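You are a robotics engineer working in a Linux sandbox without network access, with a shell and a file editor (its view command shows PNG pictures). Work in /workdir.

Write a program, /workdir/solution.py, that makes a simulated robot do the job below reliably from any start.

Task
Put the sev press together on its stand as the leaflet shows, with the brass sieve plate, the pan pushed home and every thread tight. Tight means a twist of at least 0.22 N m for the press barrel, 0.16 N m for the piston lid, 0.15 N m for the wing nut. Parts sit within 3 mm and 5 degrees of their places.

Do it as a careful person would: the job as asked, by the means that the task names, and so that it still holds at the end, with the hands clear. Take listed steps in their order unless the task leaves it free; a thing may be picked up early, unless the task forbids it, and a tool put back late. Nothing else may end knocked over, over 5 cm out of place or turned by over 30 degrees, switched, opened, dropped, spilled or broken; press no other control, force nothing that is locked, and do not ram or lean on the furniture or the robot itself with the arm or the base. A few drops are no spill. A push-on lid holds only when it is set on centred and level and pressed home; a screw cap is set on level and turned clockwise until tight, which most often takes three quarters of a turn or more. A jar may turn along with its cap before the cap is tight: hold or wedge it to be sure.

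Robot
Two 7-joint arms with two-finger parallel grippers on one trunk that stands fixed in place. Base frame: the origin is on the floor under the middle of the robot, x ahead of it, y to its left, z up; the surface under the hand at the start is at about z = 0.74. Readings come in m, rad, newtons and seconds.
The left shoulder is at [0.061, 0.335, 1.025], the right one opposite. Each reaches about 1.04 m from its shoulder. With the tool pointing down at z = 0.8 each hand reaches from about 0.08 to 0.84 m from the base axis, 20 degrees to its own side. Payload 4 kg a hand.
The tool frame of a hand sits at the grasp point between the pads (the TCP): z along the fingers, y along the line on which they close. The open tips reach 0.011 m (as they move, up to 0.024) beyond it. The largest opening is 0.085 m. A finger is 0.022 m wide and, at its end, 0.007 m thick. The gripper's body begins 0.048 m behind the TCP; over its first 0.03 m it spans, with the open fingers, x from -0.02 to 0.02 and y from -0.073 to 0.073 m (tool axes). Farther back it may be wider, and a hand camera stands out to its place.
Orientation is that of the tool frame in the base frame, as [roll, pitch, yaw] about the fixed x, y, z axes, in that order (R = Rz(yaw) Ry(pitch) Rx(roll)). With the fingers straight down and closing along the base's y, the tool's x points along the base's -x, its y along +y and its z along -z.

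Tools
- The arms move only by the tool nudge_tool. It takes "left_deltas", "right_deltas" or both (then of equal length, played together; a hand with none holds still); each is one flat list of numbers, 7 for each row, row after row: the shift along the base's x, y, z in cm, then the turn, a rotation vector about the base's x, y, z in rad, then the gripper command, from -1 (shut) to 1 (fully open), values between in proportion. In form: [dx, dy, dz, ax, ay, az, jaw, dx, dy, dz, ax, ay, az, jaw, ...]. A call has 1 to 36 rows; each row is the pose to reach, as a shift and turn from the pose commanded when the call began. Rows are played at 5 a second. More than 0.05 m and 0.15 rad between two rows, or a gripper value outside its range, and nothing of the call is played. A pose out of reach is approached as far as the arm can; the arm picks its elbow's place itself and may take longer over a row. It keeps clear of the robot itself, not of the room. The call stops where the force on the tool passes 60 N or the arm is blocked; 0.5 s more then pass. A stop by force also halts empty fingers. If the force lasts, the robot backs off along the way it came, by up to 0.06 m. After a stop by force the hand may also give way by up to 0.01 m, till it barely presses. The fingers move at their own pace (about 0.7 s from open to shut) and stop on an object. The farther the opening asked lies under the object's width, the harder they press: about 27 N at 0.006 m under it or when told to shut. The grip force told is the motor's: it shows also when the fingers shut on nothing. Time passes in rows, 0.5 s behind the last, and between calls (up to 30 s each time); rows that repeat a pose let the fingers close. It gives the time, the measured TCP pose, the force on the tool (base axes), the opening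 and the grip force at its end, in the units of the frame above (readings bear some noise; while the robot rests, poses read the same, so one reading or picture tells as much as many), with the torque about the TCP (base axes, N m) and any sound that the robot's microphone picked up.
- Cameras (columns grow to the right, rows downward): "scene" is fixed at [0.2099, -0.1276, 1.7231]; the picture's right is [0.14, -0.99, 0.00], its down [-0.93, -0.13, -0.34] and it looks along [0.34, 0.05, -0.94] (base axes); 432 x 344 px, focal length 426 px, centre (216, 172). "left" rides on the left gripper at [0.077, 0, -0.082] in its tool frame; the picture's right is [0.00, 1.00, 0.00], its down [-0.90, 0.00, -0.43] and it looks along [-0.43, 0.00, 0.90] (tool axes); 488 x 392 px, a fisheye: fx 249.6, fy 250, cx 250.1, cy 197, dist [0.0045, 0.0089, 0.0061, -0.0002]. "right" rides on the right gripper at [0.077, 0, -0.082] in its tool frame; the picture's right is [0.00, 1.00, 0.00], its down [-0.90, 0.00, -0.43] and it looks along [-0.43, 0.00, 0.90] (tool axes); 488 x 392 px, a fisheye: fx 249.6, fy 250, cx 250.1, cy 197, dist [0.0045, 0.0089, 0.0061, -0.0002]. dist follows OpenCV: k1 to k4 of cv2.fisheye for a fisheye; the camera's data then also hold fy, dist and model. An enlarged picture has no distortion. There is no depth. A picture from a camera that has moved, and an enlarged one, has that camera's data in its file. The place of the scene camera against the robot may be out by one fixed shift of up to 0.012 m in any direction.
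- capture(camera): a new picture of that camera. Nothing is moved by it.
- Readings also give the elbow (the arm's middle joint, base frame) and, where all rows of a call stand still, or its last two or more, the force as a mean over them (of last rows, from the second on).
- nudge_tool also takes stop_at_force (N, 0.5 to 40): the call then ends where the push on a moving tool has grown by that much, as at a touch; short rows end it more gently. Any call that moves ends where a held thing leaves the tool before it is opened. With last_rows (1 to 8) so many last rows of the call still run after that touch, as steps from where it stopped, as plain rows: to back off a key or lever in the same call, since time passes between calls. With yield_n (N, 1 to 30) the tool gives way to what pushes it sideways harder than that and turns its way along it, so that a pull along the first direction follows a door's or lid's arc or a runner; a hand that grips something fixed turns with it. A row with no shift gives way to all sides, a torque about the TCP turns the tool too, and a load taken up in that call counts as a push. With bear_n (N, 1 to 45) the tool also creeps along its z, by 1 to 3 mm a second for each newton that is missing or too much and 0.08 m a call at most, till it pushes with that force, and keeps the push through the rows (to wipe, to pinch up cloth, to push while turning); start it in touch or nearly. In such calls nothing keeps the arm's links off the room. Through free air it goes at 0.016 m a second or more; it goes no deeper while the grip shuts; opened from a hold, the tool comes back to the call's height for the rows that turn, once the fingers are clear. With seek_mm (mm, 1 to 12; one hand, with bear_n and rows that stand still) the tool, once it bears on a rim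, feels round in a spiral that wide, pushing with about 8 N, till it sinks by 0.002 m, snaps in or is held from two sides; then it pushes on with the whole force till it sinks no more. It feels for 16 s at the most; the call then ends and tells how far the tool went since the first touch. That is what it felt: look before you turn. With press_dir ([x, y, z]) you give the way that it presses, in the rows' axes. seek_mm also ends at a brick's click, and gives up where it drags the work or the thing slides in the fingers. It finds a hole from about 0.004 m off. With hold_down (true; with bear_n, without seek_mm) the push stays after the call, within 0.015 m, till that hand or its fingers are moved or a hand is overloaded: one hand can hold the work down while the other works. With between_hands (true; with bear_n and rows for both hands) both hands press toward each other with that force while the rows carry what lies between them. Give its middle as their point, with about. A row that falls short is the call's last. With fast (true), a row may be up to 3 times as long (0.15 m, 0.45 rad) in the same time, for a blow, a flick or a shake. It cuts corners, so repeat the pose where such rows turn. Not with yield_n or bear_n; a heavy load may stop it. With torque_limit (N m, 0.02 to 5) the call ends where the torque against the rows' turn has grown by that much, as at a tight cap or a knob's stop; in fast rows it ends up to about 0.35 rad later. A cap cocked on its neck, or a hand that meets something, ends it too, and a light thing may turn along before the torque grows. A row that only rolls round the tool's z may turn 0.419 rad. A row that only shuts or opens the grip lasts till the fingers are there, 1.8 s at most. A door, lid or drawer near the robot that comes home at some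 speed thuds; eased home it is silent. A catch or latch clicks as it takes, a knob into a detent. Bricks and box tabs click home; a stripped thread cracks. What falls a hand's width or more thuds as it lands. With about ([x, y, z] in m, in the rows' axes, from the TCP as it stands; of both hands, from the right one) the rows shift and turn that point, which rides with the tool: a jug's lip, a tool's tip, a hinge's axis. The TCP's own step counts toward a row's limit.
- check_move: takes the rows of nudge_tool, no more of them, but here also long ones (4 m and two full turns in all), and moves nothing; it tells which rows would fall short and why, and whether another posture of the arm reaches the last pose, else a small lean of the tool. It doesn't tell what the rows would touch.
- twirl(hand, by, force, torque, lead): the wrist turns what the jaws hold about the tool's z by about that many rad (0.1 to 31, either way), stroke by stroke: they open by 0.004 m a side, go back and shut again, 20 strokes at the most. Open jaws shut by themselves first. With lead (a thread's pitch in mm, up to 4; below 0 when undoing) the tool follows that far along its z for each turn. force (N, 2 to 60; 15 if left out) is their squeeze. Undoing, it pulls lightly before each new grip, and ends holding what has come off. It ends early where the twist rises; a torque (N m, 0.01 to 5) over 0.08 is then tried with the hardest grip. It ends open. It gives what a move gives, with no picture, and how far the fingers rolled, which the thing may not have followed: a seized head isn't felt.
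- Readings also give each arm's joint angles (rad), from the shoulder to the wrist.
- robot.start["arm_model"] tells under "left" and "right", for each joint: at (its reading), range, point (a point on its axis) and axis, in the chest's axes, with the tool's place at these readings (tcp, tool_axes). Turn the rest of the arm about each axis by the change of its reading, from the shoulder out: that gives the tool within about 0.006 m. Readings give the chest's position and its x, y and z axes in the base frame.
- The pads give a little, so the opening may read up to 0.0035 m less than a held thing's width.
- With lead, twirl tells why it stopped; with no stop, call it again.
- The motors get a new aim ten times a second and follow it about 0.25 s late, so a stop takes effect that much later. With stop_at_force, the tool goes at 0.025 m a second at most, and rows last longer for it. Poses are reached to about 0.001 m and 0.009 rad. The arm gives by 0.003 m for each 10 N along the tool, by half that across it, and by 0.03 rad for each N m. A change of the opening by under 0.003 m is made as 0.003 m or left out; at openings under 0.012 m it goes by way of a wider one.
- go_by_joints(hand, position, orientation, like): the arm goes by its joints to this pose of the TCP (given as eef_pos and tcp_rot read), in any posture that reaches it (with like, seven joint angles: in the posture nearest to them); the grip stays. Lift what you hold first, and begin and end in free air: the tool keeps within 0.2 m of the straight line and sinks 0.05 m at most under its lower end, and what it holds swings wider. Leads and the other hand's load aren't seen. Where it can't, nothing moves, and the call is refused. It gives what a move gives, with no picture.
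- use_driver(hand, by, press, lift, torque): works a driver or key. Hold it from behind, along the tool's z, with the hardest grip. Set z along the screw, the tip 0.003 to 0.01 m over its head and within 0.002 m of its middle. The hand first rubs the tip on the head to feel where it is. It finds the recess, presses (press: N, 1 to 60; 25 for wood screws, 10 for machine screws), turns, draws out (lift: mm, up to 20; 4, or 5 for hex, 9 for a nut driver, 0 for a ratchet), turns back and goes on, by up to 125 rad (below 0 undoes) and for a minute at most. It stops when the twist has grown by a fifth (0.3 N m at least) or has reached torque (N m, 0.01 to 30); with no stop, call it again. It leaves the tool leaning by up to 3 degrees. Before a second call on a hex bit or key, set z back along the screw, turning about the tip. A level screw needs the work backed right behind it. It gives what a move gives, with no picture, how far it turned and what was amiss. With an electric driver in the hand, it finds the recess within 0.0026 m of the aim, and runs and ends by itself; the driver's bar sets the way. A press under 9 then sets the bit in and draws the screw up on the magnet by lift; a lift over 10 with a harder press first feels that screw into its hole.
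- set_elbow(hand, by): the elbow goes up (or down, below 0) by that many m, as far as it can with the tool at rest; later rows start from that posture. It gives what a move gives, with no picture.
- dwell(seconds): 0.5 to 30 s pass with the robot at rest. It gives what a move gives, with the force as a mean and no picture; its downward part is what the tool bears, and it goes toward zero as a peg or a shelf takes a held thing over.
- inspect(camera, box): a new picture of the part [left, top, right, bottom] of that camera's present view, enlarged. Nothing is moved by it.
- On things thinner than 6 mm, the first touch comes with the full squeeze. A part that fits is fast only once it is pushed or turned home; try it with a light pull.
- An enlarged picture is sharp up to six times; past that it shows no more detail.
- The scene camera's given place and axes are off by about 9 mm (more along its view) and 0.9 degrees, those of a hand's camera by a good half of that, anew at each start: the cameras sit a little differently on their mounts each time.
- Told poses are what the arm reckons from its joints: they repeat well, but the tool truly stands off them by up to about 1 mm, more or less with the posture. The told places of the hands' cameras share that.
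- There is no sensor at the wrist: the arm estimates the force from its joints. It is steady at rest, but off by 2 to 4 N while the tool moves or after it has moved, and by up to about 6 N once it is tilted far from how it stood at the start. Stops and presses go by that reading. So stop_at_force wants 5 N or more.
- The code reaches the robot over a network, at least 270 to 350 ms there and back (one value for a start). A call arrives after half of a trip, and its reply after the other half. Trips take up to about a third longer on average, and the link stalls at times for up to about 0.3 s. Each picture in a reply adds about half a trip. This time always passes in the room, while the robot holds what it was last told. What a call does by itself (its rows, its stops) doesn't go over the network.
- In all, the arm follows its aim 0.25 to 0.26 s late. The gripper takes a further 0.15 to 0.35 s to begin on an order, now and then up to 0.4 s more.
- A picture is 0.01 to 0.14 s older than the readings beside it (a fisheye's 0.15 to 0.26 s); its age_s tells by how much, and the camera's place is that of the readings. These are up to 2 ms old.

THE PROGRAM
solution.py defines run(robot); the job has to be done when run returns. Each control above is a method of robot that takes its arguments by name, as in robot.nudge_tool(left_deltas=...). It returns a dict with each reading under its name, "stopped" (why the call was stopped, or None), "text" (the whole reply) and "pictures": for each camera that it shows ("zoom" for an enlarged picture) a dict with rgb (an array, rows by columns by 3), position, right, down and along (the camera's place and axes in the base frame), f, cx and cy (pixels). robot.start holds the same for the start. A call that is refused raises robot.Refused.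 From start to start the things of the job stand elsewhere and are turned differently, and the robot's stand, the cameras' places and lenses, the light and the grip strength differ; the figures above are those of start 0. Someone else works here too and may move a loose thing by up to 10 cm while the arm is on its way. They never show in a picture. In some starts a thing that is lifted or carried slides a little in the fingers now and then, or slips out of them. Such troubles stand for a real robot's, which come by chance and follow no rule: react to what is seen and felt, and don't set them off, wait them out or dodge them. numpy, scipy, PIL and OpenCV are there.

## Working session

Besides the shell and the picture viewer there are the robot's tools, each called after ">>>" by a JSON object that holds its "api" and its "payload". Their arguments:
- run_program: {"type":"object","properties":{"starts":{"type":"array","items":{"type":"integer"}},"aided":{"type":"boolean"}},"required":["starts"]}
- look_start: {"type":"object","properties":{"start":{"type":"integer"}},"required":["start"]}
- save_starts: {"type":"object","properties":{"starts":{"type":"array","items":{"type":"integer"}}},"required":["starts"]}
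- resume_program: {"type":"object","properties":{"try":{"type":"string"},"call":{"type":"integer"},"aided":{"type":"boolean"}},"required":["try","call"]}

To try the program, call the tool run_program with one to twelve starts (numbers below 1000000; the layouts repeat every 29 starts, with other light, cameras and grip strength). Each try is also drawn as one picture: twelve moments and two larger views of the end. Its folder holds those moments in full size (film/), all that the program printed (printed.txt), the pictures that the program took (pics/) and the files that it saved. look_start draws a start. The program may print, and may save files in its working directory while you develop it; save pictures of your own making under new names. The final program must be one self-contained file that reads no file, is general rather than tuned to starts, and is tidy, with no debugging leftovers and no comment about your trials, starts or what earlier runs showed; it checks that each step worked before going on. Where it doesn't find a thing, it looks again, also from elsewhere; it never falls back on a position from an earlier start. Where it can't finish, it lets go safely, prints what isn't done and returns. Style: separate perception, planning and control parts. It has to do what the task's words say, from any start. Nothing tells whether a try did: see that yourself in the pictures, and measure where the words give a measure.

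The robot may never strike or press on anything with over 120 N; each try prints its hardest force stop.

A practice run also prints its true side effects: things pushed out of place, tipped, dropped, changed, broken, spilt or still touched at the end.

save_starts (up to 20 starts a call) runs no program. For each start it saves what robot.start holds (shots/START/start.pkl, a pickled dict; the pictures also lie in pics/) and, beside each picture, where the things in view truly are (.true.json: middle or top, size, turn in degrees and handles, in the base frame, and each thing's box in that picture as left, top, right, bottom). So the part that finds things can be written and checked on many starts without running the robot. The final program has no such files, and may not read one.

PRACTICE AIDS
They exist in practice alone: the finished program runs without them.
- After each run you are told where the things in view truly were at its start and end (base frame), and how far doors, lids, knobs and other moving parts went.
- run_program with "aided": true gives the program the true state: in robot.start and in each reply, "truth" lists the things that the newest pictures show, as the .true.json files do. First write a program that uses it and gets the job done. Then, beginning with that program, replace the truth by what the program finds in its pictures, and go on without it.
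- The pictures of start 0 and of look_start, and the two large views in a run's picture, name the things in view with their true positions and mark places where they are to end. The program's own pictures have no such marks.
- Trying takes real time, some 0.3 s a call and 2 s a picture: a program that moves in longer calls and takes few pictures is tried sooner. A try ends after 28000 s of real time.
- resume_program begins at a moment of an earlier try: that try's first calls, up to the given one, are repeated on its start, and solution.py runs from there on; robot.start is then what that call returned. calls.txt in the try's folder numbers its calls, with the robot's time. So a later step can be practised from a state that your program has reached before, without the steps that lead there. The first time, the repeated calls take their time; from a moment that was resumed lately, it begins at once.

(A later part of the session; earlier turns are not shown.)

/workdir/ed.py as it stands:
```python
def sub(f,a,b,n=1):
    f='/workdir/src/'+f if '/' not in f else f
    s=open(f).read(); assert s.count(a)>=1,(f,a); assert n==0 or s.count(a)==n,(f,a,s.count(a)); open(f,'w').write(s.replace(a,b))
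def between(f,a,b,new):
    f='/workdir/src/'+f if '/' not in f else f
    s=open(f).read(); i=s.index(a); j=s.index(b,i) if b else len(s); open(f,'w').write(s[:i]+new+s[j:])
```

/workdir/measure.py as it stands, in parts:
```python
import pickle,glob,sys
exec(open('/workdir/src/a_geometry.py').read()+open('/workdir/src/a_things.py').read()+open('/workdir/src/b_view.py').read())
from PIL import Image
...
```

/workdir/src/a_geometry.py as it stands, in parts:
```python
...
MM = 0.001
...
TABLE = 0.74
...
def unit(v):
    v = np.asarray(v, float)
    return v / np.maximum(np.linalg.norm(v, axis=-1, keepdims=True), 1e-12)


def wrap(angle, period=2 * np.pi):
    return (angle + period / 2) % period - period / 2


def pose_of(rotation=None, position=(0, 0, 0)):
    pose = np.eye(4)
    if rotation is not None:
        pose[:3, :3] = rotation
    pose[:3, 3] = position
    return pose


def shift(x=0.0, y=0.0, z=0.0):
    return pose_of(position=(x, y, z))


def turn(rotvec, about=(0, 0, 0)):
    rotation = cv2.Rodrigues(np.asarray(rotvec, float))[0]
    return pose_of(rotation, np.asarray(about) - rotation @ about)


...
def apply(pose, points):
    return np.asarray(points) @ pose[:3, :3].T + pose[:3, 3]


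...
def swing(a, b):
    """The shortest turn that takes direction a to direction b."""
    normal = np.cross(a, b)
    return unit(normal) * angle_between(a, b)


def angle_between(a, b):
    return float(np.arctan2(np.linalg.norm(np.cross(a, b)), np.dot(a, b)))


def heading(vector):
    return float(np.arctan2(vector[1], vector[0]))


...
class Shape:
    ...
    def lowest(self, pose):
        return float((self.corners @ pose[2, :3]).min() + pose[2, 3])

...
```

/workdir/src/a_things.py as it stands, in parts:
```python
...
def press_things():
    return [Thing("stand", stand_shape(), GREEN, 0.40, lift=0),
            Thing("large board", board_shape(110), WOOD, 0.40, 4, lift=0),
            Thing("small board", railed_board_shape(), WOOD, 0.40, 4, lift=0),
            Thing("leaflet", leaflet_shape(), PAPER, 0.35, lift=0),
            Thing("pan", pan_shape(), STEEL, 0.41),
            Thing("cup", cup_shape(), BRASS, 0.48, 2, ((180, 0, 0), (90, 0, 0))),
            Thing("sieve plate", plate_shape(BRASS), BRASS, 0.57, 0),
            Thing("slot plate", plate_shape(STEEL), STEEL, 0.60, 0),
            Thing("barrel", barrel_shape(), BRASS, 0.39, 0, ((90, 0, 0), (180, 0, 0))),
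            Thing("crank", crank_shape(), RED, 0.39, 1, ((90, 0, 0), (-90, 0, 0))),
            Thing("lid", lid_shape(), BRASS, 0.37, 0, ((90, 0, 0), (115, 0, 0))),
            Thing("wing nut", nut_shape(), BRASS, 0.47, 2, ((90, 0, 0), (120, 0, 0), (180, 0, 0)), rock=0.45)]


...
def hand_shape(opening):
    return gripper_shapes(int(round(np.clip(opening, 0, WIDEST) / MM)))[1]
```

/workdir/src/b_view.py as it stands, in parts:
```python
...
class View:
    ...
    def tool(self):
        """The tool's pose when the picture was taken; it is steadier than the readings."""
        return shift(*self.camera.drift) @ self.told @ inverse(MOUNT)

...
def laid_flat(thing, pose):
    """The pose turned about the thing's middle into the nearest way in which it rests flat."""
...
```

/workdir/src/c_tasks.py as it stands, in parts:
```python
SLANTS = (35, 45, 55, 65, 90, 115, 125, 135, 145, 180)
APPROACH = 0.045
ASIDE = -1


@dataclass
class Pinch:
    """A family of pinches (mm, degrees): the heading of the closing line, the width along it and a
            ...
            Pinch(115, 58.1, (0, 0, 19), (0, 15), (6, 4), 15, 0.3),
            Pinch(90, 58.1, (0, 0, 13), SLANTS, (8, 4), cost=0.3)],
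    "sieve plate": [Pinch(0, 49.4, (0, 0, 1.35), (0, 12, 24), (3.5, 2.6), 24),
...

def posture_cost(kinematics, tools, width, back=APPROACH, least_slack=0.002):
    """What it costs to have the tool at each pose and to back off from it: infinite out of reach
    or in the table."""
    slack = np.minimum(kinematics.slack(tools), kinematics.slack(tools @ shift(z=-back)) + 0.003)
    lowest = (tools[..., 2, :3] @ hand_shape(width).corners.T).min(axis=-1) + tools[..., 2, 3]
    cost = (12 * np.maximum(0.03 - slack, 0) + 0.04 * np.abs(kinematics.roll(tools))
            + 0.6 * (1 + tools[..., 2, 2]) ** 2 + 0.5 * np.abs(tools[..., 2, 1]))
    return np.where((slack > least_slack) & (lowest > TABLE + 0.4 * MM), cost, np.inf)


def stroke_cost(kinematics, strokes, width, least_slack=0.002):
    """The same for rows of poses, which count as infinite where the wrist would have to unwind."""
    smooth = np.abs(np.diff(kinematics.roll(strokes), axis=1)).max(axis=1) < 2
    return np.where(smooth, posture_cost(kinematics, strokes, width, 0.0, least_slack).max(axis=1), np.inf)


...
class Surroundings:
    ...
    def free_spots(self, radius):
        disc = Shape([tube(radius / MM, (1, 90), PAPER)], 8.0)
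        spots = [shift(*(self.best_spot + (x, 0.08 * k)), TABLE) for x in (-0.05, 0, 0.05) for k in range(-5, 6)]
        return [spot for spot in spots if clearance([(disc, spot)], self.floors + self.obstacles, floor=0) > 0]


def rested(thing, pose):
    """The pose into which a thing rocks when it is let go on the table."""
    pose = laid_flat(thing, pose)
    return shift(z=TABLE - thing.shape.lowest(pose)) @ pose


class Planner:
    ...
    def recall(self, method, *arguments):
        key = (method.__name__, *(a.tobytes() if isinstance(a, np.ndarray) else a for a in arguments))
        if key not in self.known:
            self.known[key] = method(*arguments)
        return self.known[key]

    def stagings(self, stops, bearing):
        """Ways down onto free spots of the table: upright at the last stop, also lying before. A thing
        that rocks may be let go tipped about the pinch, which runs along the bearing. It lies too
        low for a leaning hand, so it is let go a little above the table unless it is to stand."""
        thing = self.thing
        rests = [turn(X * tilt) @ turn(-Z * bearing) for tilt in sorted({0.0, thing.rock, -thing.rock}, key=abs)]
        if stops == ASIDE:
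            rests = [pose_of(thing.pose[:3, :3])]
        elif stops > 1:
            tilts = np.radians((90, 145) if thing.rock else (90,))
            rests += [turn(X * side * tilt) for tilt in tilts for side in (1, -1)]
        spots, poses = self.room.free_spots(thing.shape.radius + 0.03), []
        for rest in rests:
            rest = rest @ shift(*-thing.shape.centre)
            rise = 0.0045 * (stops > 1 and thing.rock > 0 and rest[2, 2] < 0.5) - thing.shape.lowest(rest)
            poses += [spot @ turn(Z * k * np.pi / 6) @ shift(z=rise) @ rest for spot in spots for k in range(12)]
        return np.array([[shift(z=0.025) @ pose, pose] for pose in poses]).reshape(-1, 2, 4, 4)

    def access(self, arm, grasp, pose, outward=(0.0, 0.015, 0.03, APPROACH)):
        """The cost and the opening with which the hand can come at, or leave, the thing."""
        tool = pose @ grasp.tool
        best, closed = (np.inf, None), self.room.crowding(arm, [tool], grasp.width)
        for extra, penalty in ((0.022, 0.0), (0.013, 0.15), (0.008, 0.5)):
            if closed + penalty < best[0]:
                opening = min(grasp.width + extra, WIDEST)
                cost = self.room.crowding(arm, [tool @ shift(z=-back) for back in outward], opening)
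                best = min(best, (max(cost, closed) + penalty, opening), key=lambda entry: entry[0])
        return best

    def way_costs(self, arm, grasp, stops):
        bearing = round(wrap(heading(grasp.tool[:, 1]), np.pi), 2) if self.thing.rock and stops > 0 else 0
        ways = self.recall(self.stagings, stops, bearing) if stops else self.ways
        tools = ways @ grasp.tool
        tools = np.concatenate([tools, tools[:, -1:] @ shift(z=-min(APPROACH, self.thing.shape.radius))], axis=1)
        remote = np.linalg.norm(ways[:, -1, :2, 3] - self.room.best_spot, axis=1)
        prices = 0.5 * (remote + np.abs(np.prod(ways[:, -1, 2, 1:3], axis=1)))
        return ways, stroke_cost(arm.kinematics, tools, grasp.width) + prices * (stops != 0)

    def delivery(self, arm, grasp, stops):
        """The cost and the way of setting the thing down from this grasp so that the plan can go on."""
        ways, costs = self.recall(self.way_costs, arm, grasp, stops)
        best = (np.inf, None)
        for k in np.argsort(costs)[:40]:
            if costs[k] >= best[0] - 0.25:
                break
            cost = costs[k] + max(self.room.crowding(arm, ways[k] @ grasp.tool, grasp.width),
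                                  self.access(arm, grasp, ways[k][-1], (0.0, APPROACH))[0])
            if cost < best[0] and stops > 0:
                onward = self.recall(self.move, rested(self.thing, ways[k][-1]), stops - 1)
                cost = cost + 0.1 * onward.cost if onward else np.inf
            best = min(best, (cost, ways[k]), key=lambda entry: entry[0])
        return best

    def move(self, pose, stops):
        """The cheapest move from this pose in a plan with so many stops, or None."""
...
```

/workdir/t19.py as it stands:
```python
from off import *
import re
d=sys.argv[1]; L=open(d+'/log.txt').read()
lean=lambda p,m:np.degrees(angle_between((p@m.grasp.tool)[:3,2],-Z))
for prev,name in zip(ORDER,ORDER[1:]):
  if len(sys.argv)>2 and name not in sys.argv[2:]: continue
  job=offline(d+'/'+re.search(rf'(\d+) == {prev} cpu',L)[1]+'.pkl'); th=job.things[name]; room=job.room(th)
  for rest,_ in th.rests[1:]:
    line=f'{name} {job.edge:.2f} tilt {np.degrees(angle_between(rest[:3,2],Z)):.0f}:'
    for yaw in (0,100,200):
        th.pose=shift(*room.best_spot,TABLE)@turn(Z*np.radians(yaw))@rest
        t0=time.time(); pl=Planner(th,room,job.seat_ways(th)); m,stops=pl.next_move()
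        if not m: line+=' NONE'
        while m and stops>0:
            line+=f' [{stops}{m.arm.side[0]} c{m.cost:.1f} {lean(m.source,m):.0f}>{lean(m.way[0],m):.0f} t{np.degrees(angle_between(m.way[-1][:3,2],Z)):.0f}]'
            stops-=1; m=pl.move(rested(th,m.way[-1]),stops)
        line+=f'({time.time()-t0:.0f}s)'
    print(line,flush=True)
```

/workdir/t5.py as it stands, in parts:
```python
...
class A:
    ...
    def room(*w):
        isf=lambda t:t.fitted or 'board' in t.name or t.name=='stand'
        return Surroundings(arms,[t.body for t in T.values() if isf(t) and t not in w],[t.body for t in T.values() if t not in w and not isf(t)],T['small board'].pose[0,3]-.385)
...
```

```bash
cd /workdir; python - <<'E'
from ed import *
sub('src/c_tasks.py','''    pose = laid_flat(thing, pose)
    return shift''','''    if angle_between(pose[:3, 2], Z) < thing.rock + 0.1:
        pose = turn(swing(pose[:3, 2], Z), apply(pose, thing.shape.centre)) @ pose
    pose = laid_flat(thing, pose)
    return shift''')
between('src/c_tasks.py','    def stagings(','    def access(','''    def stagings(self, stops, bearing):
        """Ways down onto free spots of the table: upright at the last stop, also lying before. A thing
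        that rights itself may be let go tipped about the pinch, which runs along the bearing. A thing
        that is put aside stays as it lies, unless a small turn rights it."""
        thing = self.thing
        rests = [turn(X * tilt) @ turn(-Z * bearing) for tilt in sorted({0.0, thing.rock, -thing.rock}, key=abs)]
        if stops == ASIDE:
            righting = swing(thing.pose[:3, 2], Z)
            excess = np.linalg.norm(righting) - thing.rock
            rests = [turn(unit(righting) * excess * (0 < excess < 0.6)) @ pose_of(thing.pose[:3, :3])]
        elif stops > 1:
            rests += [turn(X * side * np.radians(tilt)) for tilt in LAYOVERS.get(thing.name, ()) for side in (1, -1)]
        rests = [rest @ shift(*-thing.shape.centre) for rest in rests]
        spots = self.room.free_spots(thing.shape.radius + 0.03)
        poses = [spot @ turn(Z * k * np.pi / 6) @ shift(z=-thing.shape.lowest(rest)) @ rest
                 for rest in rests for spot in spots for k in range(12)]
        return np.array([[shift(z=0.025) @ pose, pose] for pose in poses]).reshape(-1, 2, 4, 4)

''')
between('src/c_tasks.py','    def way_costs(','    def delivery(','''    def way_costs(self, arm, grasp, stops):
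        """The ways for this grasp and what each costs. Where the hand would meet the table first, a
        thing that rocks is let go a little higher."""
        bearing = round(wrap(heading(grasp.tool[:, 1]), np.pi), 2) if self.thing.rock and stops > 0 else 0
        ways = self.recall(self.stagings, stops, bearing).copy() if stops else self.ways
        prices = 0.0
        if stops:
            ends = ways[:, -1]
            drops = np.clip(TABLE + MM - lowest_point(ends @ grasp.tool, grasp.width), 0, 0.005)
            ends[:, 2, 3] += drops * (stops > 1 and self.thing.rock > 0)
            remote = np.linalg.norm(ends[:, :2, 3] - self.room.best_spot, axis=1)
            prices = 0.5 * (remote + np.abs(ends[:, 2, 1] * ends[:, 2, 2])) + 50 * drops
        tools = ways @ grasp.tool
        tools = np.concatenate([tools, tools[:, -1:] @ shift(z=-min(APPROACH, self.thing.shape.radius))], axis=1)
        return ways, stroke_cost(arm.kinematics, tools, grasp.width) + prices

''')
sub('src/c_tasks.py','''def posture_cost(''','''def lowest_point(tools, opening):
    return (tools[..., 2, :3] @ hand_shape(opening).corners.T).min(axis=-1) + tools[..., 2, 3]


def posture_cost(''')
sub('src/c_tasks.py','''    lowest = (tools[..., 2, :3] @ hand_shape(width).corners.T).min(axis=-1) + tools[..., 2, 3]
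''','')
sub('src/c_tasks.py','(lowest > TABLE + 0.4 * MM)','(lowest_point(tools, width) > TABLE + 0.4 * MM)')
sub('src/c_tasks.py','ASIDE = -1\n','''ASIDE = -1
LAYOVERS = {"cup": (180,), "barrel": (90,), "lid": (90,), "crank": (90,), "wing nut": (90, 145)}
''')
sub('src/c_tasks.py','''            Pinch(90, 58.1, (0, 0, 13), SLANTS, (8, 4), cost=0.3)],''','''            Pinch(90, 58.1, (0, 0, 14), (35, 45), (8, 4), cost=0.3),
            Pinch(90, 58.1, (0, 0, 9), (115, 125, 180), (6, 4), cost=0.3)],''')
sub('src/a_things.py','((180, 0, 0), (90, 0, 0)))','((180, 0, 0), (90, 0, 0)), rock=1.05)')
sub('t19.py',"        if not m: line+=' NONE'\n","""        if not m:
            line+=' NONE'; m=pl.move(th.pose,ASIDE)
            if m: line+=f' aside c{m.cost:.1f} w{m.grasp.width*1e3:.0f} {lean(m.source,m):.0f}>{lean(m.way[0],m):.0f} t{np.degrees(angle_between(m.way[-1][:3,2],Z)):.0f}'; m=None
""")
E
grep -n "def unit" -A4 src/a_geometry.py; grep -n "def swing" -A8 src/a_geometry.py; (timeout 560 python t19.py runs/044_start20 cup "wing nut" > v/o1.txt &  timeout 560 python t19.py runs/044_start22 cup lid > v/o2.txt; wait); cat v/o1.txt v/o2.txt
```

```text
30:def unit(v):
31-    v = np.asarray(v, float)
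32-    return v / np.maximum(np.linalg.norm(v, axis=-1, keepdims=True), 1e-12)
33-
34-
69:def swing(a, b):
70-    """The shortest turn that takes direction a to direction b."""
71-    normal = np.cross(a, b)
72-    return unit(normal) * angle_between(a, b)
73-
74-
75-def angle_between(a, b):
76-    return float(np.arctan2(np.linalg.norm(np.cross(a, b)), np.dot(a, b)))
77-
cup 0.32 tilt 180: NONE(53s) NONE(50s) NONE(51s)
cup 0.32 tilt 90: NONE(0s) NONE(0s) NONE(0s)
wing nut 0.32 tilt 90: [1l c1.8 0>64 t26](1s) [1l c1.8 0>64 t26](1s) [1r c1.9 0>64 t26](1s)
wing nut 0.32 tilt 120: [2r c1.8 0>30 t90] [1l c1.8 0>64 t26](14s) [2r c1.8 0>30 t90] [1l c1.8 0>64 t26](16s) [2l c1.8 0>30 t90] [1l c1.9 0>64 t26](14s)
wing nut 0.32 tilt 180: [3l c2.3 0>35 t145] [2l c1.8 0>30 t90] [1l c1.9 0>64 t26](34s) [3r c2.3 0>35 t145] [2r c1.8 0>30 t90] [1l c1.8 0>64 t26](33s) [3l c2.3 0>35 t145] [2l c1.8 0>30 t90] [1l c1.9 0>64 t26](34s)
cup 0.22 tilt 180: NONE(55s) NONE(60s) NONE(59s)
cup 0.22 tilt 90: NONE(0s) NONE(0s) NONE(0s)
lid 0.22 tilt 90: [1r c0.6 45>45 t0](1s) [1l c0.6 45>45 t0](0s) [1r c0.6 45>45 t0](1s)
lid 0.22 tilt 115: [2r c0.3 0>25 t90] [1l c1.3 45>55 t0](3s) [2r c0.2 25>0 t90] [1l c0.6 45>45 t0](2s) [2l c0.3 0>25 t90] [1r c1.3 45>55 t0](3s)Traceback (most recent call last):
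  File "<stdin>", line 57, in <module>
  File "/workdir/ed.py", line 3, in sub
    s=open(f).read(); assert s.count(a)>=1,(f,a); assert n==0 or s.count(a)==n,(f,a,s.count(a)); open(f,'w').write(s.replace(a,b))
      ~~~~^^^
FileNotFoundError: [Errno 2] No such file or directory: '/workdir/src/t19.py'
```

```bash
cd /workdir && ls && wc -l src/*.py && cat src/a_things.py src/c_tasks.py
```

```text
__pycache__
bak_041
bak_044
build.py
cal0.pkl
data
dev.py
e1.py
e2.py
e3.py
e4.py
ed.py
lg.py
lib.py
log.txt
lst.py
lst2.py
m1.py
m2.py
m3.py
m4.py
measure.py
mm.py
mont.py
o1.txt
o2.txt
off.py
pics
runs
shots
solution.py
src
st1.py
st2.py
start0
t1.py
t10.py
t11.py
t12.py
t13.py
t14.py
t15.py
t16.py
t17.py
t18.py
t19.py
t2.py
t3.py
t4.py
t5.py
t6.py
t7.py
t8.py
t9.py
truth.py
v
x
   268 src/a_geometry.py
   176 src/a_things.py
   521 src/b_view.py
   173 src/c_reach.py
   400 src/c_tasks.py
   181 src/d_arm.py
   228 src/e_bench.py
   539 src/f_job.py
  2486 total
def stand_shape():
    prisms = [box((-50, 105), (-70, 70), (3, 7.5), GREEN, rounding=1.2),
              box((20, 30), (-5, 5), (0, 3), GREEN),
              tube(45, (55.7, 66), GREEN, bore=29.4, rounding=0.8),
              box((-48.8, -42.2), (-41.7, 41.7), (7.5, 28.5), GREEN, rounding=1.0)]
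    for side in (1, -1):
        prisms += [box((-29.7, 29.7), (side * 42.2, side * 53.7), (7.5, 66), GREEN, rounding=1.2),
                   box((-22.3, 22.3), (side * 36, side * 44), (55.7, 66), GREEN, rounding=1.0)]
        prisms += [box((end * 6.7, end * 14.9), (side * 33, side * 50), (66, 74.1), GREEN, rounding=1.2)
                   for end in (1, -1)]
    return Shape(prisms, 3.0)


def pan_shape():
    inner = rectangle((-48.7, 48.7), (-39.2, 39.2), 7.2)
    return Shape([Prism(rectangle((-50, 50), (-40.5, 40.5), 8.5), (3, 18), STEEL, inner, rounding=0.3),
                  Prism(rectangle((-49, 49), (-39.5, 39.5), 7.5), (0, 3.2), STEEL, rounding=3.0),
                  box((50, 53.4), (-13, 13), (6.4, 42), STEEL)], 2.5)


def cup_shape():
    lugs = [box((side * 27, side * 42.8), (-5.9, 5.9), (10, 17.9), BRASS, rounding=0.6) for side in (1, -1)]
    return Shape([tube(29.05, (7, 24), BRASS, bore=25.8, rounding=0.8),
                  tube(28.7, (0, 8), BRASS, bore=19)] + lugs)


def plate_shape(material):
    return Shape([tube(24.7, (0, 2.7), material, rounding=0.8)], 1.5)


def barrel_shape():
    return Shape([tube(25, (0, 75), BRASS, bore=22.5, rounding=0.8)])


def board_shape(half, fittings=()):
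    return Shape([box((-half, half), (-half, half), (0, 10), WOOD, rounding=1.0), *fittings], 5.0)


def railed_board_shape():
    return board_shape(100, [box((-66, -54), (5, 85), (10, 17), WOOD), tube(2.8, (10, 17), WOOD, centre=(-60, -60))])


def leaflet_shape():
    lean = turn(Y * 0.47)
    return Shape([box((-2, 0), (-210, 210), (0, 297), PAPER, frame=lean)], 6.0)


def spindle_prisms():
    """The top of the lid's spindle: the collar, the square for the crank and the stud for the nut."""
    return [tube(9, (54.9, 58), STEEL),
            box((-3.9, 3.9), (-3.9, 3.9), (58, 67.4), STEEL, rounding=0.2),
            tube(3, (67.4, 79.5), STEEL, rounding=1.2)]


def lid_shape():
    return Shape([tube(21, (0, 9), STEEL, rounding=1.5),
                  tube(29.7, (5.8, 21.5), BRASS, rounding=1.5),
                  tube(10.1, (21.5, 30.6), BRASS, rounding=0.8),
                  tube(6.1, (30.6, 54.9), STEEL), *spindle_prisms()], 1.5)


def crank_shape():
    hole = rectangle((-4.7, 4.7), (-4.7, 4.7))
    return Shape([box((-9.8, 9.8), (-9.8, 9.8), (0, 11), STEEL, hole=hole),
                  box((9, 69.8), (-6.5, 6.5), (0, 5.2), STEEL),
                  tube(8.7, (8, 38.3), RED, centre=(62, 0), rounding=4.0)], 1.5)


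def nut_shape():
    wing = [(7, 2.4), (17, 8.4), (17.8, 20.8), (11.2, 20.8), (7, 12.4)]
    wings = [Prism(wing, (-2, 2), BRASS, frame=turn(Z * side) @ turn(X * np.pi / 2)) for side in (0, np.pi)]
    return Shape([tube(7.6, (0, 11.7), BRASS, bore=3.1, rounding=0.8)] + wings, 1.0)


@dataclass(eq=False)
class Thing:
    """A thing on the table. match is the agreement with pictures that a true pose reaches; folds
    counts its like turns about z (0: round); tilts are the turns from upright in which it can
    rest; lift is how high above the table it may rest; from a tilt of rock it rights itself."""
    name: str
    shape: Shape
    colour: int
    match: float
    folds: int = 1
    tilts: tuple = ()
    lift: float = 0.02
    rock: float = 0.0
    pose: np.ndarray = None
    fitted: bool = False

    @property
    def body(self):
        return self.shape, self.pose

    @property
    def centre(self):
        return apply(self.pose, self.shape.centre)

    def rests(self):
        """Each way to rest on z = 0 over the origin, with the share of a turn after which it repeats."""
        rests = []
        for tilt in ((0, 0, 0), *self.tilts):
            pose = turn(np.radians(tilt)) @ shift(*-self.shape.centre)
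            turns = 1 if abs(pose[2, 2]) < 0.999 else 1 / self.folds if self.folds else 0
            rests.append((shift(z=-self.shape.lowest(pose)) @ pose, turns))
        return rests

    def twins(self, pose):
        """The poses that the thing's symmetry makes the same as this one."""
        if not self.folds:
            pose = pose @ turn(Z * (heading(pose[2]) - np.pi / 2))
        count = self.folds or 24
        return np.array([pose @ turn(Z * 2 * np.pi * k / count) for k in range(count)])

    def turn_between(self, a, b):
        """The least turn between two poses, allowing for the thing's symmetry."""
        tilt = swing(a[:3, 2], b[:3, 2])
        spin = heading((inverse(turn(tilt) @ a) @ b)[:3, 0])
        return np.hypot(np.linalg.norm(tilt), wrap(spin, 2 * np.pi / self.folds) if self.folds else 0)


def press_things():
    return [Thing("stand", stand_shape(), GREEN, 0.40, lift=0),
            Thing("large board", board_shape(110), WOOD, 0.40, 4, lift=0),
            Thing("small board", railed_board_shape(), WOOD, 0.40, 4, lift=0),
            Thing("leaflet", leaflet_shape(), PAPER, 0.35, lift=0),
            Thing("pan", pan_shape(), STEEL, 0.41),
            Thing("cup", cup_shape(), BRASS, 0.48, 2, ((180, 0, 0), (90, 0, 0)), rock=1.05),
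            Thing("sieve plate", plate_shape(BRASS), BRASS, 0.57, 0),
            Thing("slot plate", plate_shape(STEEL), STEEL, 0.60, 0),
            Thing("barrel", barrel_shape(), BRASS, 0.39, 0, ((90, 0, 0), (180, 0, 0))),
            Thing("crank", crank_shape(), RED, 0.39, 1, ((90, 0, 0), (-90, 0, 0))),
            Thing("lid", lid_shape(), BRASS, 0.37, 0, ((90, 0, 0), (115, 0, 0))),
            Thing("wing nut", nut_shape(), BRASS, 0.47, 2, ((90, 0, 0), (120, 0, 0), (180, 0, 0)), rock=0.45)]


def tip_reach(opening):
    """How far the fingertips stand beyond the TCP; they swing forward as they close."""
    return 0.0244 - 0.0572 + np.sqrt(0.0572 ** 2 - (opening / 2 - 0.0051) ** 2)


def pad_prisms(opening):
    half, tip = opening / 2 / MM, tip_reach(opening) / MM
    face = rectangle((-11, 11), (tip - 37.5, tip), 3.0)
    return [Prism(face, sorted((side * half, side * (half + 6.7))), BLACK, frame=turn(X * np.pi / 2), rounding=0.3)
            for side in (1, -1)]


@functools.lru_cache(maxsize=None)
def gripper_shapes(millimetres):
    half, tip = millimetres / 2, tip_reach(millimetres * MM) / MM
    fingers = pad_prisms(millimetres * MM) + [box((-20, 20), (-30, 30), (-85, -48), BLACK)]
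    link = [(half + 1, tip - 39), (7, -62), (7, -85), (60 + half / 4, -92 + (42 - half) / 2.2),
            (61 + half / 4, -72 + (42 - half) / 2.2), (half + 33, tip - 38), (half + 14, tip - 36)]
    link = cv2.convexHull(np.float32(link))[:, 0]
    for side in (1, -1):
        fingers += [box((-7.5, 7.5), (side * (half + 6), side * (half + 14)), (tip - 40, tip - 6), BLACK),
                    Prism(link, (-19.5, 19.5), BLACK, frame=turn(Z * side * np.pi / 2) @ turn(X * np.pi / 2))]
    wrist = [Prism(circle(43, sides=12), (-140, -78), BLACK),
             Prism(circle(56, sides=12), (-310, -138), BLACK),
             box((-63, -36), (-29, 29), (-135, -78), BLACK),
             box((36, 88), (-52, 52), (-176, -131), BLACK),
             box((-20, 20), (-20, 20), (-34, 3), BLACK, frame=shift(0.077, 0, -0.079) @ turn(-Y * 0.445))]
    return Shape(fingers, 6.0), Shape(fingers + wrist, 6.0)


def finger_shape(opening):
    """The part of the hand that its own camera sees."""
    return gripper_shapes(int(round(np.clip(opening, 0, WIDEST) / MM)))[0]


def hand_shape(opening):
    return gripper_shapes(int(round(np.clip(opening, 0, WIDEST) / MM)))[1]


SLANTS = (35, 45, 55, 65, 90, 115, 125, 135, 145, 180)
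APPROACH = 0.045
ASIDE = -1
LAYOVERS = {"cup": (180,), "barrel": (90,), "lid": (90,), "crank": (90,), "wing nut": (90, 145)}


@dataclass
class Pinch:
    """A family of pinches (mm, degrees): the heading of the closing line, the width along it and a
    point on it; the tool's leans about it; how far the tips may reach past the point; the greatest
    lean with which the part can be fitted. In a grounded pinch the tips have to touch the floor."""
    bearing: float
    width: float
    point: tuple
    leans: tuple
    depths: tuple
    fit_lean: float = -1
    cost: float = 0.0
    grounded: bool = False


PINCHES = {
    "pan": [Pinch(0, 3.4, (51.7, 0, 32), (0, 15, 30), (12, 8, 4), 30)],
    "cup": [Pinch(90, 58.1, (0, 0, 19), (0, 15, 30), (6, 4, 2), 30),
            Pinch(65, 58.1, (0, 0, 19), (0, 15), (6, 4), 15, 0.3),
            Pinch(115, 58.1, (0, 0, 19), (0, 15), (6, 4), 15, 0.3),
            Pinch(90, 58.1, (0, 0, 14), (35, 45), (8, 4), cost=0.3),
            Pinch(90, 58.1, (0, 0, 9), (115, 125, 180), (6, 4), cost=0.3)],
    "sieve plate": [Pinch(0, 49.4, (0, 0, 1.35), (0, 12, 24), (3.5, 2.6), 24),
                    Pinch(0, 49.4, (0, 0, 1.35), (0,), (0.7,), 0, 1.0, grounded=True)],
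    "barrel": [Pinch(0, 50.0, (0, 0, 55), (0,), (16, 8), 0),
               Pinch(0, 50.0, (0, 0, 40), SLANTS, (12, 6)),
               Pinch(0, 50.0, (0, 0, 58), SLANTS[:5], (10,), cost=0.4),
               Pinch(0, 50.0, (0, 0, 20), SLANTS[2:], (10,), cost=0.4)],
    "lid": [Pinch(0, 59.4, (0, 0, 17), (0,), (3,), 0),
            Pinch(0, 59.4, (0, 0, 13.6), SLANTS, (10, 7, 4))],
    "crank": [Pinch(90, 19.6, (0, 0, 5.5), (0, 15, 30), (3.5, 1.5, -0.5), 30),
              Pinch(0, 17.4, (62, 0, 23), (0, *SLANTS), (7, 4), cost=0.3),
              Pinch(90, 17.4, (62, 0, 23), (0, 20), (10,), cost=0.5)],
    "wing nut": [Pinch(0, 35.6, (0, 0, 13), (0, 15), (9, 5), 15),
                 Pinch(0, 35.6, (0, 0, 14), (45, 135, 150, 180), (5,), cost=0.5),
                 Pinch(0, 35.4, (0, 0, 15), (120,), (3.5,), grounded=True),
                 *[Pinch(roll, 35.4, (0, 0, 15), (80, 90), (6,), grounded=True) for roll in (0, 8, -8, 16, -16)]],
}


@dataclass(eq=False)
class Grasp:
    """A pinch: the tool's pose in the thing's frame and the width between the pads. A rough one
    serves only to put the thing aside, as the thing may turn in the fingers."""
    tool: np.ndarray
    width: float
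    cost: float
    fits: bool = False
    grounded: bool = False
    rough: bool = False


def contact_length(shape, tool, width):
    """The length over which the shorter of the two pads touches the shape, were it a little off."""
    x, y, z = apply(inverse(tool), shape.points).T
    under = (np.abs(x) < 0.010) & (np.abs(tip_reach(width) - 0.0195 - z) < 0.018)
    touches = [under & (side * y > width / 2 - 0.8 * MM) for side in (1, -1)]
    return min(np.hypot(np.ptp(x[touch]), np.ptp(z[touch])) if touch.any() else 0.0 for touch in touches)


def fingers_clear(shape, tool, width):
    return gap_between((finger_shape(width + 0.004), tool), (shape, np.eye(4)), MM) > 0.6 * MM


@functools.lru_cache(maxsize=None)
def grasps_of(thing):
    grasps = []
    for pinch in PINCHES[thing.name]:
        bearing, width = np.radians(pinch.bearing), pinch.width * MM
        for lean, depth in itertools.product({side * lean for lean in pinch.leans for side in (1, -1)}, pinch.depths):
            tool = (shift(*np.array(pinch.point) * MM) @ turn(level(bearing) * np.radians(lean))
                    @ turn(Z * (bearing + np.pi / 2)) @ DOWN @ shift(z=depth * MM - tip_reach(width)))
            length = 5 * MM if pinch.grounded else contact_length(thing.shape, tool, width)
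            if length > 1.2 * MM and fingers_clear(thing.shape, tool, width):
                fits = abs(lean) <= pinch.fit_lean
                cost = pinch.cost + 2 * MM / length + 0.025 * (max(pinch.depths) - depth) + 0.01 * abs(lean) * fits
                for side in (tool, tool @ turn(Z * np.pi)):
                    blocks_view = fits and apply(inverse(side), thing.shape.centre)[0] > 0.015 and thing.name == "crank"
                    grasps.append(Grasp(side, width, cost + 0.6 * blocks_view, fits, pinch.grounded))
    return grasps


def rough_grasps(thing):
    """Pinches from above for a thing as it lies, the better the more squarely the pads meet it."""
    points = apply(thing.pose, thing.shape.points) - thing.centre
    grasps = []
    for bearing, lean in itertools.product(np.arange(18) * np.pi / 18, (0, 0.3, -0.3)):
        axes = turn(Z * bearing) @ DOWN @ turn(Y * lean)
        x, y, z = (points @ axes[:3, :3]).T
        found = []
        for offset, tip in itertools.product(np.arange(x.min(), x.max(), 0.003),
                                             np.arange(z.max() - MM, z.min() + 0.004, -0.002)):
            firm = (np.abs(x - offset) < 0.0095) & (z < tip - 0.002) & (z > tip - 0.035)
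            near = (np.abs(x - offset) < 0.0125) & (z < tip + MM)
            if firm.sum() < 8 or np.ptp(y[near]) > WIDEST - 0.012:
                continue
            pads = [np.column_stack([x, z])[firm & (side * y > (side * y[firm]).max() - 0.7 * MM)] for side in (1, -1)]
            skew = np.linalg.norm(pads[0][:, None] - pads[1], axis=-1).min() / max(np.ptp(y[firm]), MM)
            margin = tip - max(pad[:, 1].min() for pad in pads)
            slope = np.ptp(y[near]) - np.ptp(y[firm])
            cost = 3 * skew + 150 * slope + 25 * abs(offset) + 0.003 / min(margin, 0.01)
            if cost < 3:
                found.append((cost, offset, tip, (y[near].max() + y[near].min()) / 2, np.ptp(y[near])))
        for cost, offset, tip, middle, width in sorted(found)[:6]:
            tool = inverse(thing.pose) @ shift(*thing.centre) @ axes @ shift(offset, middle, tip - tip_reach(width))
            if fingers_clear(thing.shape, tool, width):
                grasps += [Grasp(tool @ turn(Z * flip), width, 0.5 + cost, rough=True) for flip in (0, np.pi)]
    return grasps


@dataclass
class Move:
    """Which arm takes a thing, how, and the poses along which the thing is then set down."""
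    arm: object
    grasp: Grasp
    source: np.ndarray
    opening: float
    way: np.ndarray
    cost: float


def lowest_point(tools, opening):
    return (tools[..., 2, :3] @ hand_shape(opening).corners.T).min(axis=-1) + tools[..., 2, 3]


def posture_cost(kinematics, tools, width, back=APPROACH, least_slack=0.002):
    """What it costs to have the tool at each pose and to back off from it: infinite out of reach
    or in the table."""
    slack = np.minimum(kinematics.slack(tools), kinematics.slack(tools @ shift(z=-back)) + 0.003)
    cost = (12 * np.maximum(0.03 - slack, 0) + 0.04 * np.abs(kinematics.roll(tools))
            + 0.6 * (1 + tools[..., 2, 2]) ** 2 + 0.5 * np.abs(tools[..., 2, 1]))
    return np.where((slack > least_slack) & (lowest_point(tools, width) > TABLE + 0.4 * MM), cost, np.inf)


def stroke_cost(kinematics, strokes, width, least_slack=0.002):
    """The same for rows of poses, which count as infinite where the wrist would have to unwind."""
    smooth = np.abs(np.diff(kinematics.roll(strokes), axis=1)).max(axis=1) < 2
    return np.where(smooth, posture_cost(kinematics, strokes, width, 0.0, least_slack).max(axis=1), np.inf)


@dataclass
class Surroundings:
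    """What a hand has to mind: floors, which the fingers may come very near, other obstacles and
    the table's front edge."""
    arms: list
    floors: list
    obstacles: list
    edge: float

    @property
    def best_spot(self):
        return np.array([max(self.edge + 0.15, 0.4), 0.0])

    def crowding(self, arm, tools, opening):
        """What it costs to have the hand at these poses: infinite where it is too near to things."""
        hands = [(hand_shape(opening), tool) for tool in tools]
        forearms = [arm.kinematics.forearm(tools[k]) for k in {0, len(tools) - 1}]
        parked = [(hand_shape(WIDEST), other.rest) for other in self.arms if other is not arm]
        gap = 3 * clearance(hands, self.floors, 0.003)
        gap = clearance(hands, self.obstacles + parked, gap, floor=0)
        gap = clearance(forearms, self.floors + self.obstacles + parked, gap + 0.006) - 0.006
        return 1.5 * (1 - gap / 0.009) ** 2 if gap > 1.2 * MM else np.inf

    def best_stroke(self, strokes, opening, prices=0.0):
        """The arm and the row of tool poses that suit best, or None."""
        strokes = np.array(strokes)
        options = [(cost, arm, stroke) for arm in self.arms
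                   for cost, stroke in zip(stroke_cost(arm.kinematics, strokes, opening, -0.003) + prices, strokes)]
        least, best = np.inf, None
        for cost, arm, stroke in sorted(options, key=lambda option: option[0]):
            if cost < least:
                cost += self.crowding(arm, stroke, opening)
                if cost < least:
                    least, best = cost, (arm, stroke)
        return best

    def free_spots(self, radius):
        disc = Shape([tube(radius / MM, (1, 90), PAPER)], 8.0)
        spots = [shift(*(self.best_spot + (x, 0.08 * k)), TABLE) for x in (-0.05, 0, 0.05) for k in range(-5, 6)]
        return [spot for spot in spots if clearance([(disc, spot)], self.floors + self.obstacles, floor=0) > 0]


def rested(thing, pose):
    """The pose into which a thing rocks when it is let go on the table."""
    if angle_between(pose[:3, 2], Z) < thing.rock + 0.1:
        pose = turn(swing(pose[:3, 2], Z), apply(pose, thing.shape.centre)) @ pose
    pose = laid_flat(thing, pose)
    return shift(z=TABLE - thing.shape.lowest(pose)) @ pose


class Planner:
    """Finds how to bring one thing to its seat, setting it down on the way where it must.

    Each of the ways is a row of poses that ends at the seat. stops counts the set-downs of a plan;
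    with ASIDE the thing is merely put on a free spot as it lies.
    """

    def __init__(self, thing, room, ways=()):
        self.thing, self.room, self.ways = thing, room, np.array(ways)
        self.known = {}

    def next_move(self):
        """The first move of the shortest plan, and how often that plan sets the thing down."""
        for stops in range(4 if self.seat_in_reach() else 0):
            move = self.move(self.thing.pose, stops)
            if move:
                return move, stops
        return None, None

    def seat_in_reach(self):
        return len(self.ways) and any(self.recall(self.delivery, arm, grasp, 0)[1] is not None
                                      for arm in self.room.arms for grasp in grasps_of(self.thing) if grasp.fits)

    def recall(self, method, *arguments):
        key = (method.__name__, *(a.tobytes() if isinstance(a, np.ndarray) else a for a in arguments))
            self.known[key] = method(*arguments)

    def stagings(self, stops, bearing):
        """Ways down onto free spots of the table: upright at the last stop, also lying before. A thing
        that rights itself may be let go tipped about the pinch, which runs along the bearing. A thing
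        that is put aside stays as it lies, unless a small turn rights it."""
        thing = self.thing
        rests = [turn(X * tilt) @ turn(-Z * bearing) for tilt in sorted({0.0, thing.rock, -thing.rock}, key=abs)]
        if stops == ASIDE:
            righting = swing(thing.pose[:3, 2], Z)
            excess = np.linalg.norm(righting) - thing.rock
            rests = [turn(unit(righting) * excess * (0 < excess < 0.6)) @ pose_of(thing.pose[:3, :3])]
        elif stops > 1:
            rests += [turn(X * side * np.radians(tilt)) for tilt in LAYOVERS.get(thing.name, ()) for side in (1, -1)]
        rests = [rest @ shift(*-thing.shape.centre) for rest in rests]
        spots = self.room.free_spots(thing.shape.radius + 0.03)
        poses = [spot @ turn(Z * k * np.pi / 6) @ shift(z=-thing.shape.lowest(rest)) @ rest
                 for rest in rests for spot in spots for k in range(12)]
        return np.array([[shift(z=0.025) @ pose, pose] for pose in poses]).reshape(-1, 2, 4, 4)

    def access(self, arm, grasp, pose, outward=(0.0, 0.015, 0.03, APPROACH)):
        """The cost and the opening with which the hand can come at, or leave, the thing."""
        tool = pose @ grasp.tool
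        best, closed = (np.inf, None), self.room.crowding(arm, [tool], grasp.width)
        for extra, penalty in ((0.022, 0.0), (0.013, 0.15), (0.008, 0.5)):
            if closed + penalty < best[0]:
                opening = min(grasp.width + extra, WIDEST)
                cost = self.room.crowding(arm, [tool @ shift(z=-back) for back in outward], opening)
                best = min(best, (max(cost, closed) + penalty, opening), key=lambda entry: entry[0])
        return best

    def way_costs(self, arm, grasp, stops):
        """The ways for this grasp and what each costs. Where the hand would meet the table first, a
        thing that rocks is let go a little higher."""
        bearing = round(wrap(heading(grasp.tool[:, 1]), np.pi), 2) if self.thing.rock and stops > 0 else 0
        ways = self.recall(self.stagings, stops, bearing).copy() if stops else self.ways
        prices = 0.0
        if stops:
            ends = ways[:, -1]
            drops = np.clip(TABLE + MM - lowest_point(ends @ grasp.tool, grasp.width), 0, 0.005)
            ends[:, 2, 3] += drops * (stops > 1 and self.thing.rock > 0)
            remote = np.linalg.norm(ends[:, :2, 3] - self.room.best_spot, axis=1)
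            prices = 0.5 * (remote + np.abs(ends[:, 2, 1] * ends[:, 2, 2])) + 50 * drops
        tools = ways @ grasp.tool
        tools = np.concatenate([tools, tools[:, -1:] @ shift(z=-min(APPROACH, self.thing.shape.radius))], axis=1)
        return ways, stroke_cost(arm.kinematics, tools, grasp.width) + prices

    def delivery(self, arm, grasp, stops):
        """The cost and the way of setting the thing down from this grasp so that the plan can go on."""
        ways, costs = self.recall(self.way_costs, arm, grasp, stops)
        best = (np.inf, None)
        for k in np.argsort(costs)[:40]:
            if costs[k] >= best[0] - 0.25:
                break
            cost = costs[k] + max(self.room.crowding(arm, ways[k] @ grasp.tool, grasp.width),
                                  self.access(arm, grasp, ways[k][-1], (0.0, APPROACH))[0])
            if cost < best[0] and stops > 0:
                onward = self.recall(self.move, rested(self.thing, ways[k][-1]), stops - 1)
                cost = cost + 0.1 * onward.cost if onward else np.inf
            best = min(best, (cost, ways[k]), key=lambda entry: entry[0])
        return best

    def move(self, pose, stops):
        """The cheapest move from this pose in a plan with so many stops, or None."""
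        sources = pose[None] if stops == ASIDE else self.thing.twins(pose)
        grasps = rough_grasps(self.thing) if stops == ASIDE else grasps_of(self.thing)
        options = []
        for arm, grasp in itertools.product(self.room.arms, grasps):
            if stops or grasp.fits:
                tools = sources @ grasp.tool
                costs = posture_cost(arm.kinematics, tools, grasp.width) + grasp.cost
                if grasp.grounded:
                    costs[(np.abs(tools[:, 2, 1]) > 0.08) | (tools[:, 2, 2] > -0.95)] = np.inf
                if np.isfinite(costs).any():
                    onward = self.recall(self.way_costs, arm, grasp, stops)[1].min(initial=np.inf)
                    options += [(cost + onward, cost, arm, grasp, source) for cost, source in zip(costs, sources)]
        best = None
        for bound, cost, arm, grasp, source in sorted(options, key=lambda option: option[0]):
            limit = best.cost - 0.15 if best else np.inf
            if bound >= limit:
                break
            access, opening = self.recall(self.access, arm, grasp, source)
            if bound + access < limit:
                onward, way = self.recall(self.delivery, arm, grasp, stops)
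                if cost + access + onward < limit:
                    best = Move(arm, grasp, source, opening, way, cost + access + onward)
        return best


@dataclass
class Seat:
    """Where a part goes, in mm over its base's origin: at the end, when it is merely set on, and
    when it is lined up above; with the turns (degrees) in which it may go on."""
    base: str
    final: float
    stop: float
    hover: float
    turns: tuple = tuple(range(0, 360, 15))


SEATS = {"cup": Seat("stand", 56.3, 56.3, 86, (90, 270)),
         "sieve plate": Seat("cup", 8, 31, 40),
         "barrel": Seat("cup", 10.5, 17, 36),
         "lid": Seat("barrel", 57.3, 63.3, 87.5),
         "crank": Seat("lid", 58, 58, 93, (0, 90, 180, 270)),
         "wing nut": Seat("lid", 69, 75, 87)}
PAN_HOME = shift(0.008, 0, 0.0075)
HIGHEST_WORK = 0.245


def ways_down(seat, base):
    return [[base @ shift(z=height * MM) @ turn(Z * np.radians(angle)) for height in (seat.hover, seat.stop)]
            for angle in seat.turns]


def along_lugs(ways, stand):
    """Of the crank's ways, those that leave it near the line of the cup's lugs, where its weight
    does least to tip the press."""
    return [way for way in ways if abs(way[-1][:3, 0] @ stand[:3, 1]) > 0.68]


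def pan_ways(pan, stand, others):
    """Clear ways in under the ring, from level to nose first, that end a little short of home."""
    ways = []
    for pitch in np.radians((0, 18, 35)):
        outside = 50 + 18 * np.sin(pitch)
        noses = ((outside, 82, 1), (outside, 13, 1), (25, 12.5, 0.9), (0, 10.5, 0.62), (-25, 9.5, 0.28), (-32, 9, 0))
        way = [stand @ shift(x * MM, 0, z * MM) @ turn(-Y * pitch * share) @ shift(0.05) for x, z, share in noses]
        if clearance([(pan, pose) for pose in way], others) > 0.002:
            ways.append(way)
    return ways


def pushes(home):
    """Strokes in which the side of the shut fingers pushes the pan home by its tab."""
    strokes = []
    for lean, tilt, flip in itertools.product((0, 0.17, 0.35), (0, 0.3, -0.3), (0, np.pi)):
        below = 0.016 if lean or tilt else 0.032
        tool = (shift(0.0534, 0, 0.042) @ turn(-Y * lean) @ turn(X * tilt, (0, 0, -0.008))
                @ shift(0.011, 0, tip_reach(0) - below) @ turn(Z * flip) @ DOWN)
        strokes.append([home @ shift(x, 0, z) @ tool for x, z in ((0.02, 0.04), (0.02, 0), (0, 0))])
    return strokes


def plunges(place, height, opening, back, leans=(0,)):
    """Strokes that bring the fingertips down the axis of a place to a height, in any turn."""
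    tools = [place @ shift(z=height) @ turn(Z * angle) @ DOWN @ turn(Y * lean) @ shift(z=-tip_reach(opening))
             for angle in np.arange(12) * np.pi / 6 for lean in leans]
    return [[tool @ shift(z=-back), tool] for tool in tools]


def stand_shift(stand, arms, others, enough):
    """A short clear slide of the stand that brings its top well into reach; zero if there is
    enough slack already."""
    def slack(step):
        tool = shift(*(stand.pose[:3, 3] + step + HIGHEST_WORK * Z)) @ DOWN
        return min(0.012, max(arm.kinematics.slack(tool, any_roll=True) for arm in arms))

    stay = np.zeros(3)
    steps = [length * level(np.pi + angle) for length in (0.02, 0.03, 0.04, 0.049)
             for angle in (0, 0.15, -0.15, 0.3, -0.3, 0.45, -0.45, 0.7, -0.7, 1.0, -1.0)]
    room = min(0.005, clearance([stand.body], others, floor=0) - MM)
    steps = [step for step in steps if slack(stay) < min(enough, slack(step))
             and clearance([(stand.shape, shift(*step) @ stand.pose)], others, floor=0) > room]
    return max(steps, key=slack, default=stay)


def drags(stand, step):
    """Strokes that take the stand by its ring and slide it, and prices for how they would twist it."""
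    strokes, prices = [], []
    for angle, flip in itertools.product(np.radians((0, 25, -25, 180, 155, -155)), (1, -1)):
        tool = stand @ shift(*(0.0362 * level(angle) + 0.076 * Z)) @ turn(Z * (angle + flip * np.pi / 2)) @ DOWN
        strokes.append([shift(z=0.04) @ tool, tool, shift(*step) @ tool])
        prices.append(20 * abs(np.cross(tool[:3, 3] - apply(stand, 0.02 * X), unit(step))[2]))
    return strokes, np.array(prices)
```

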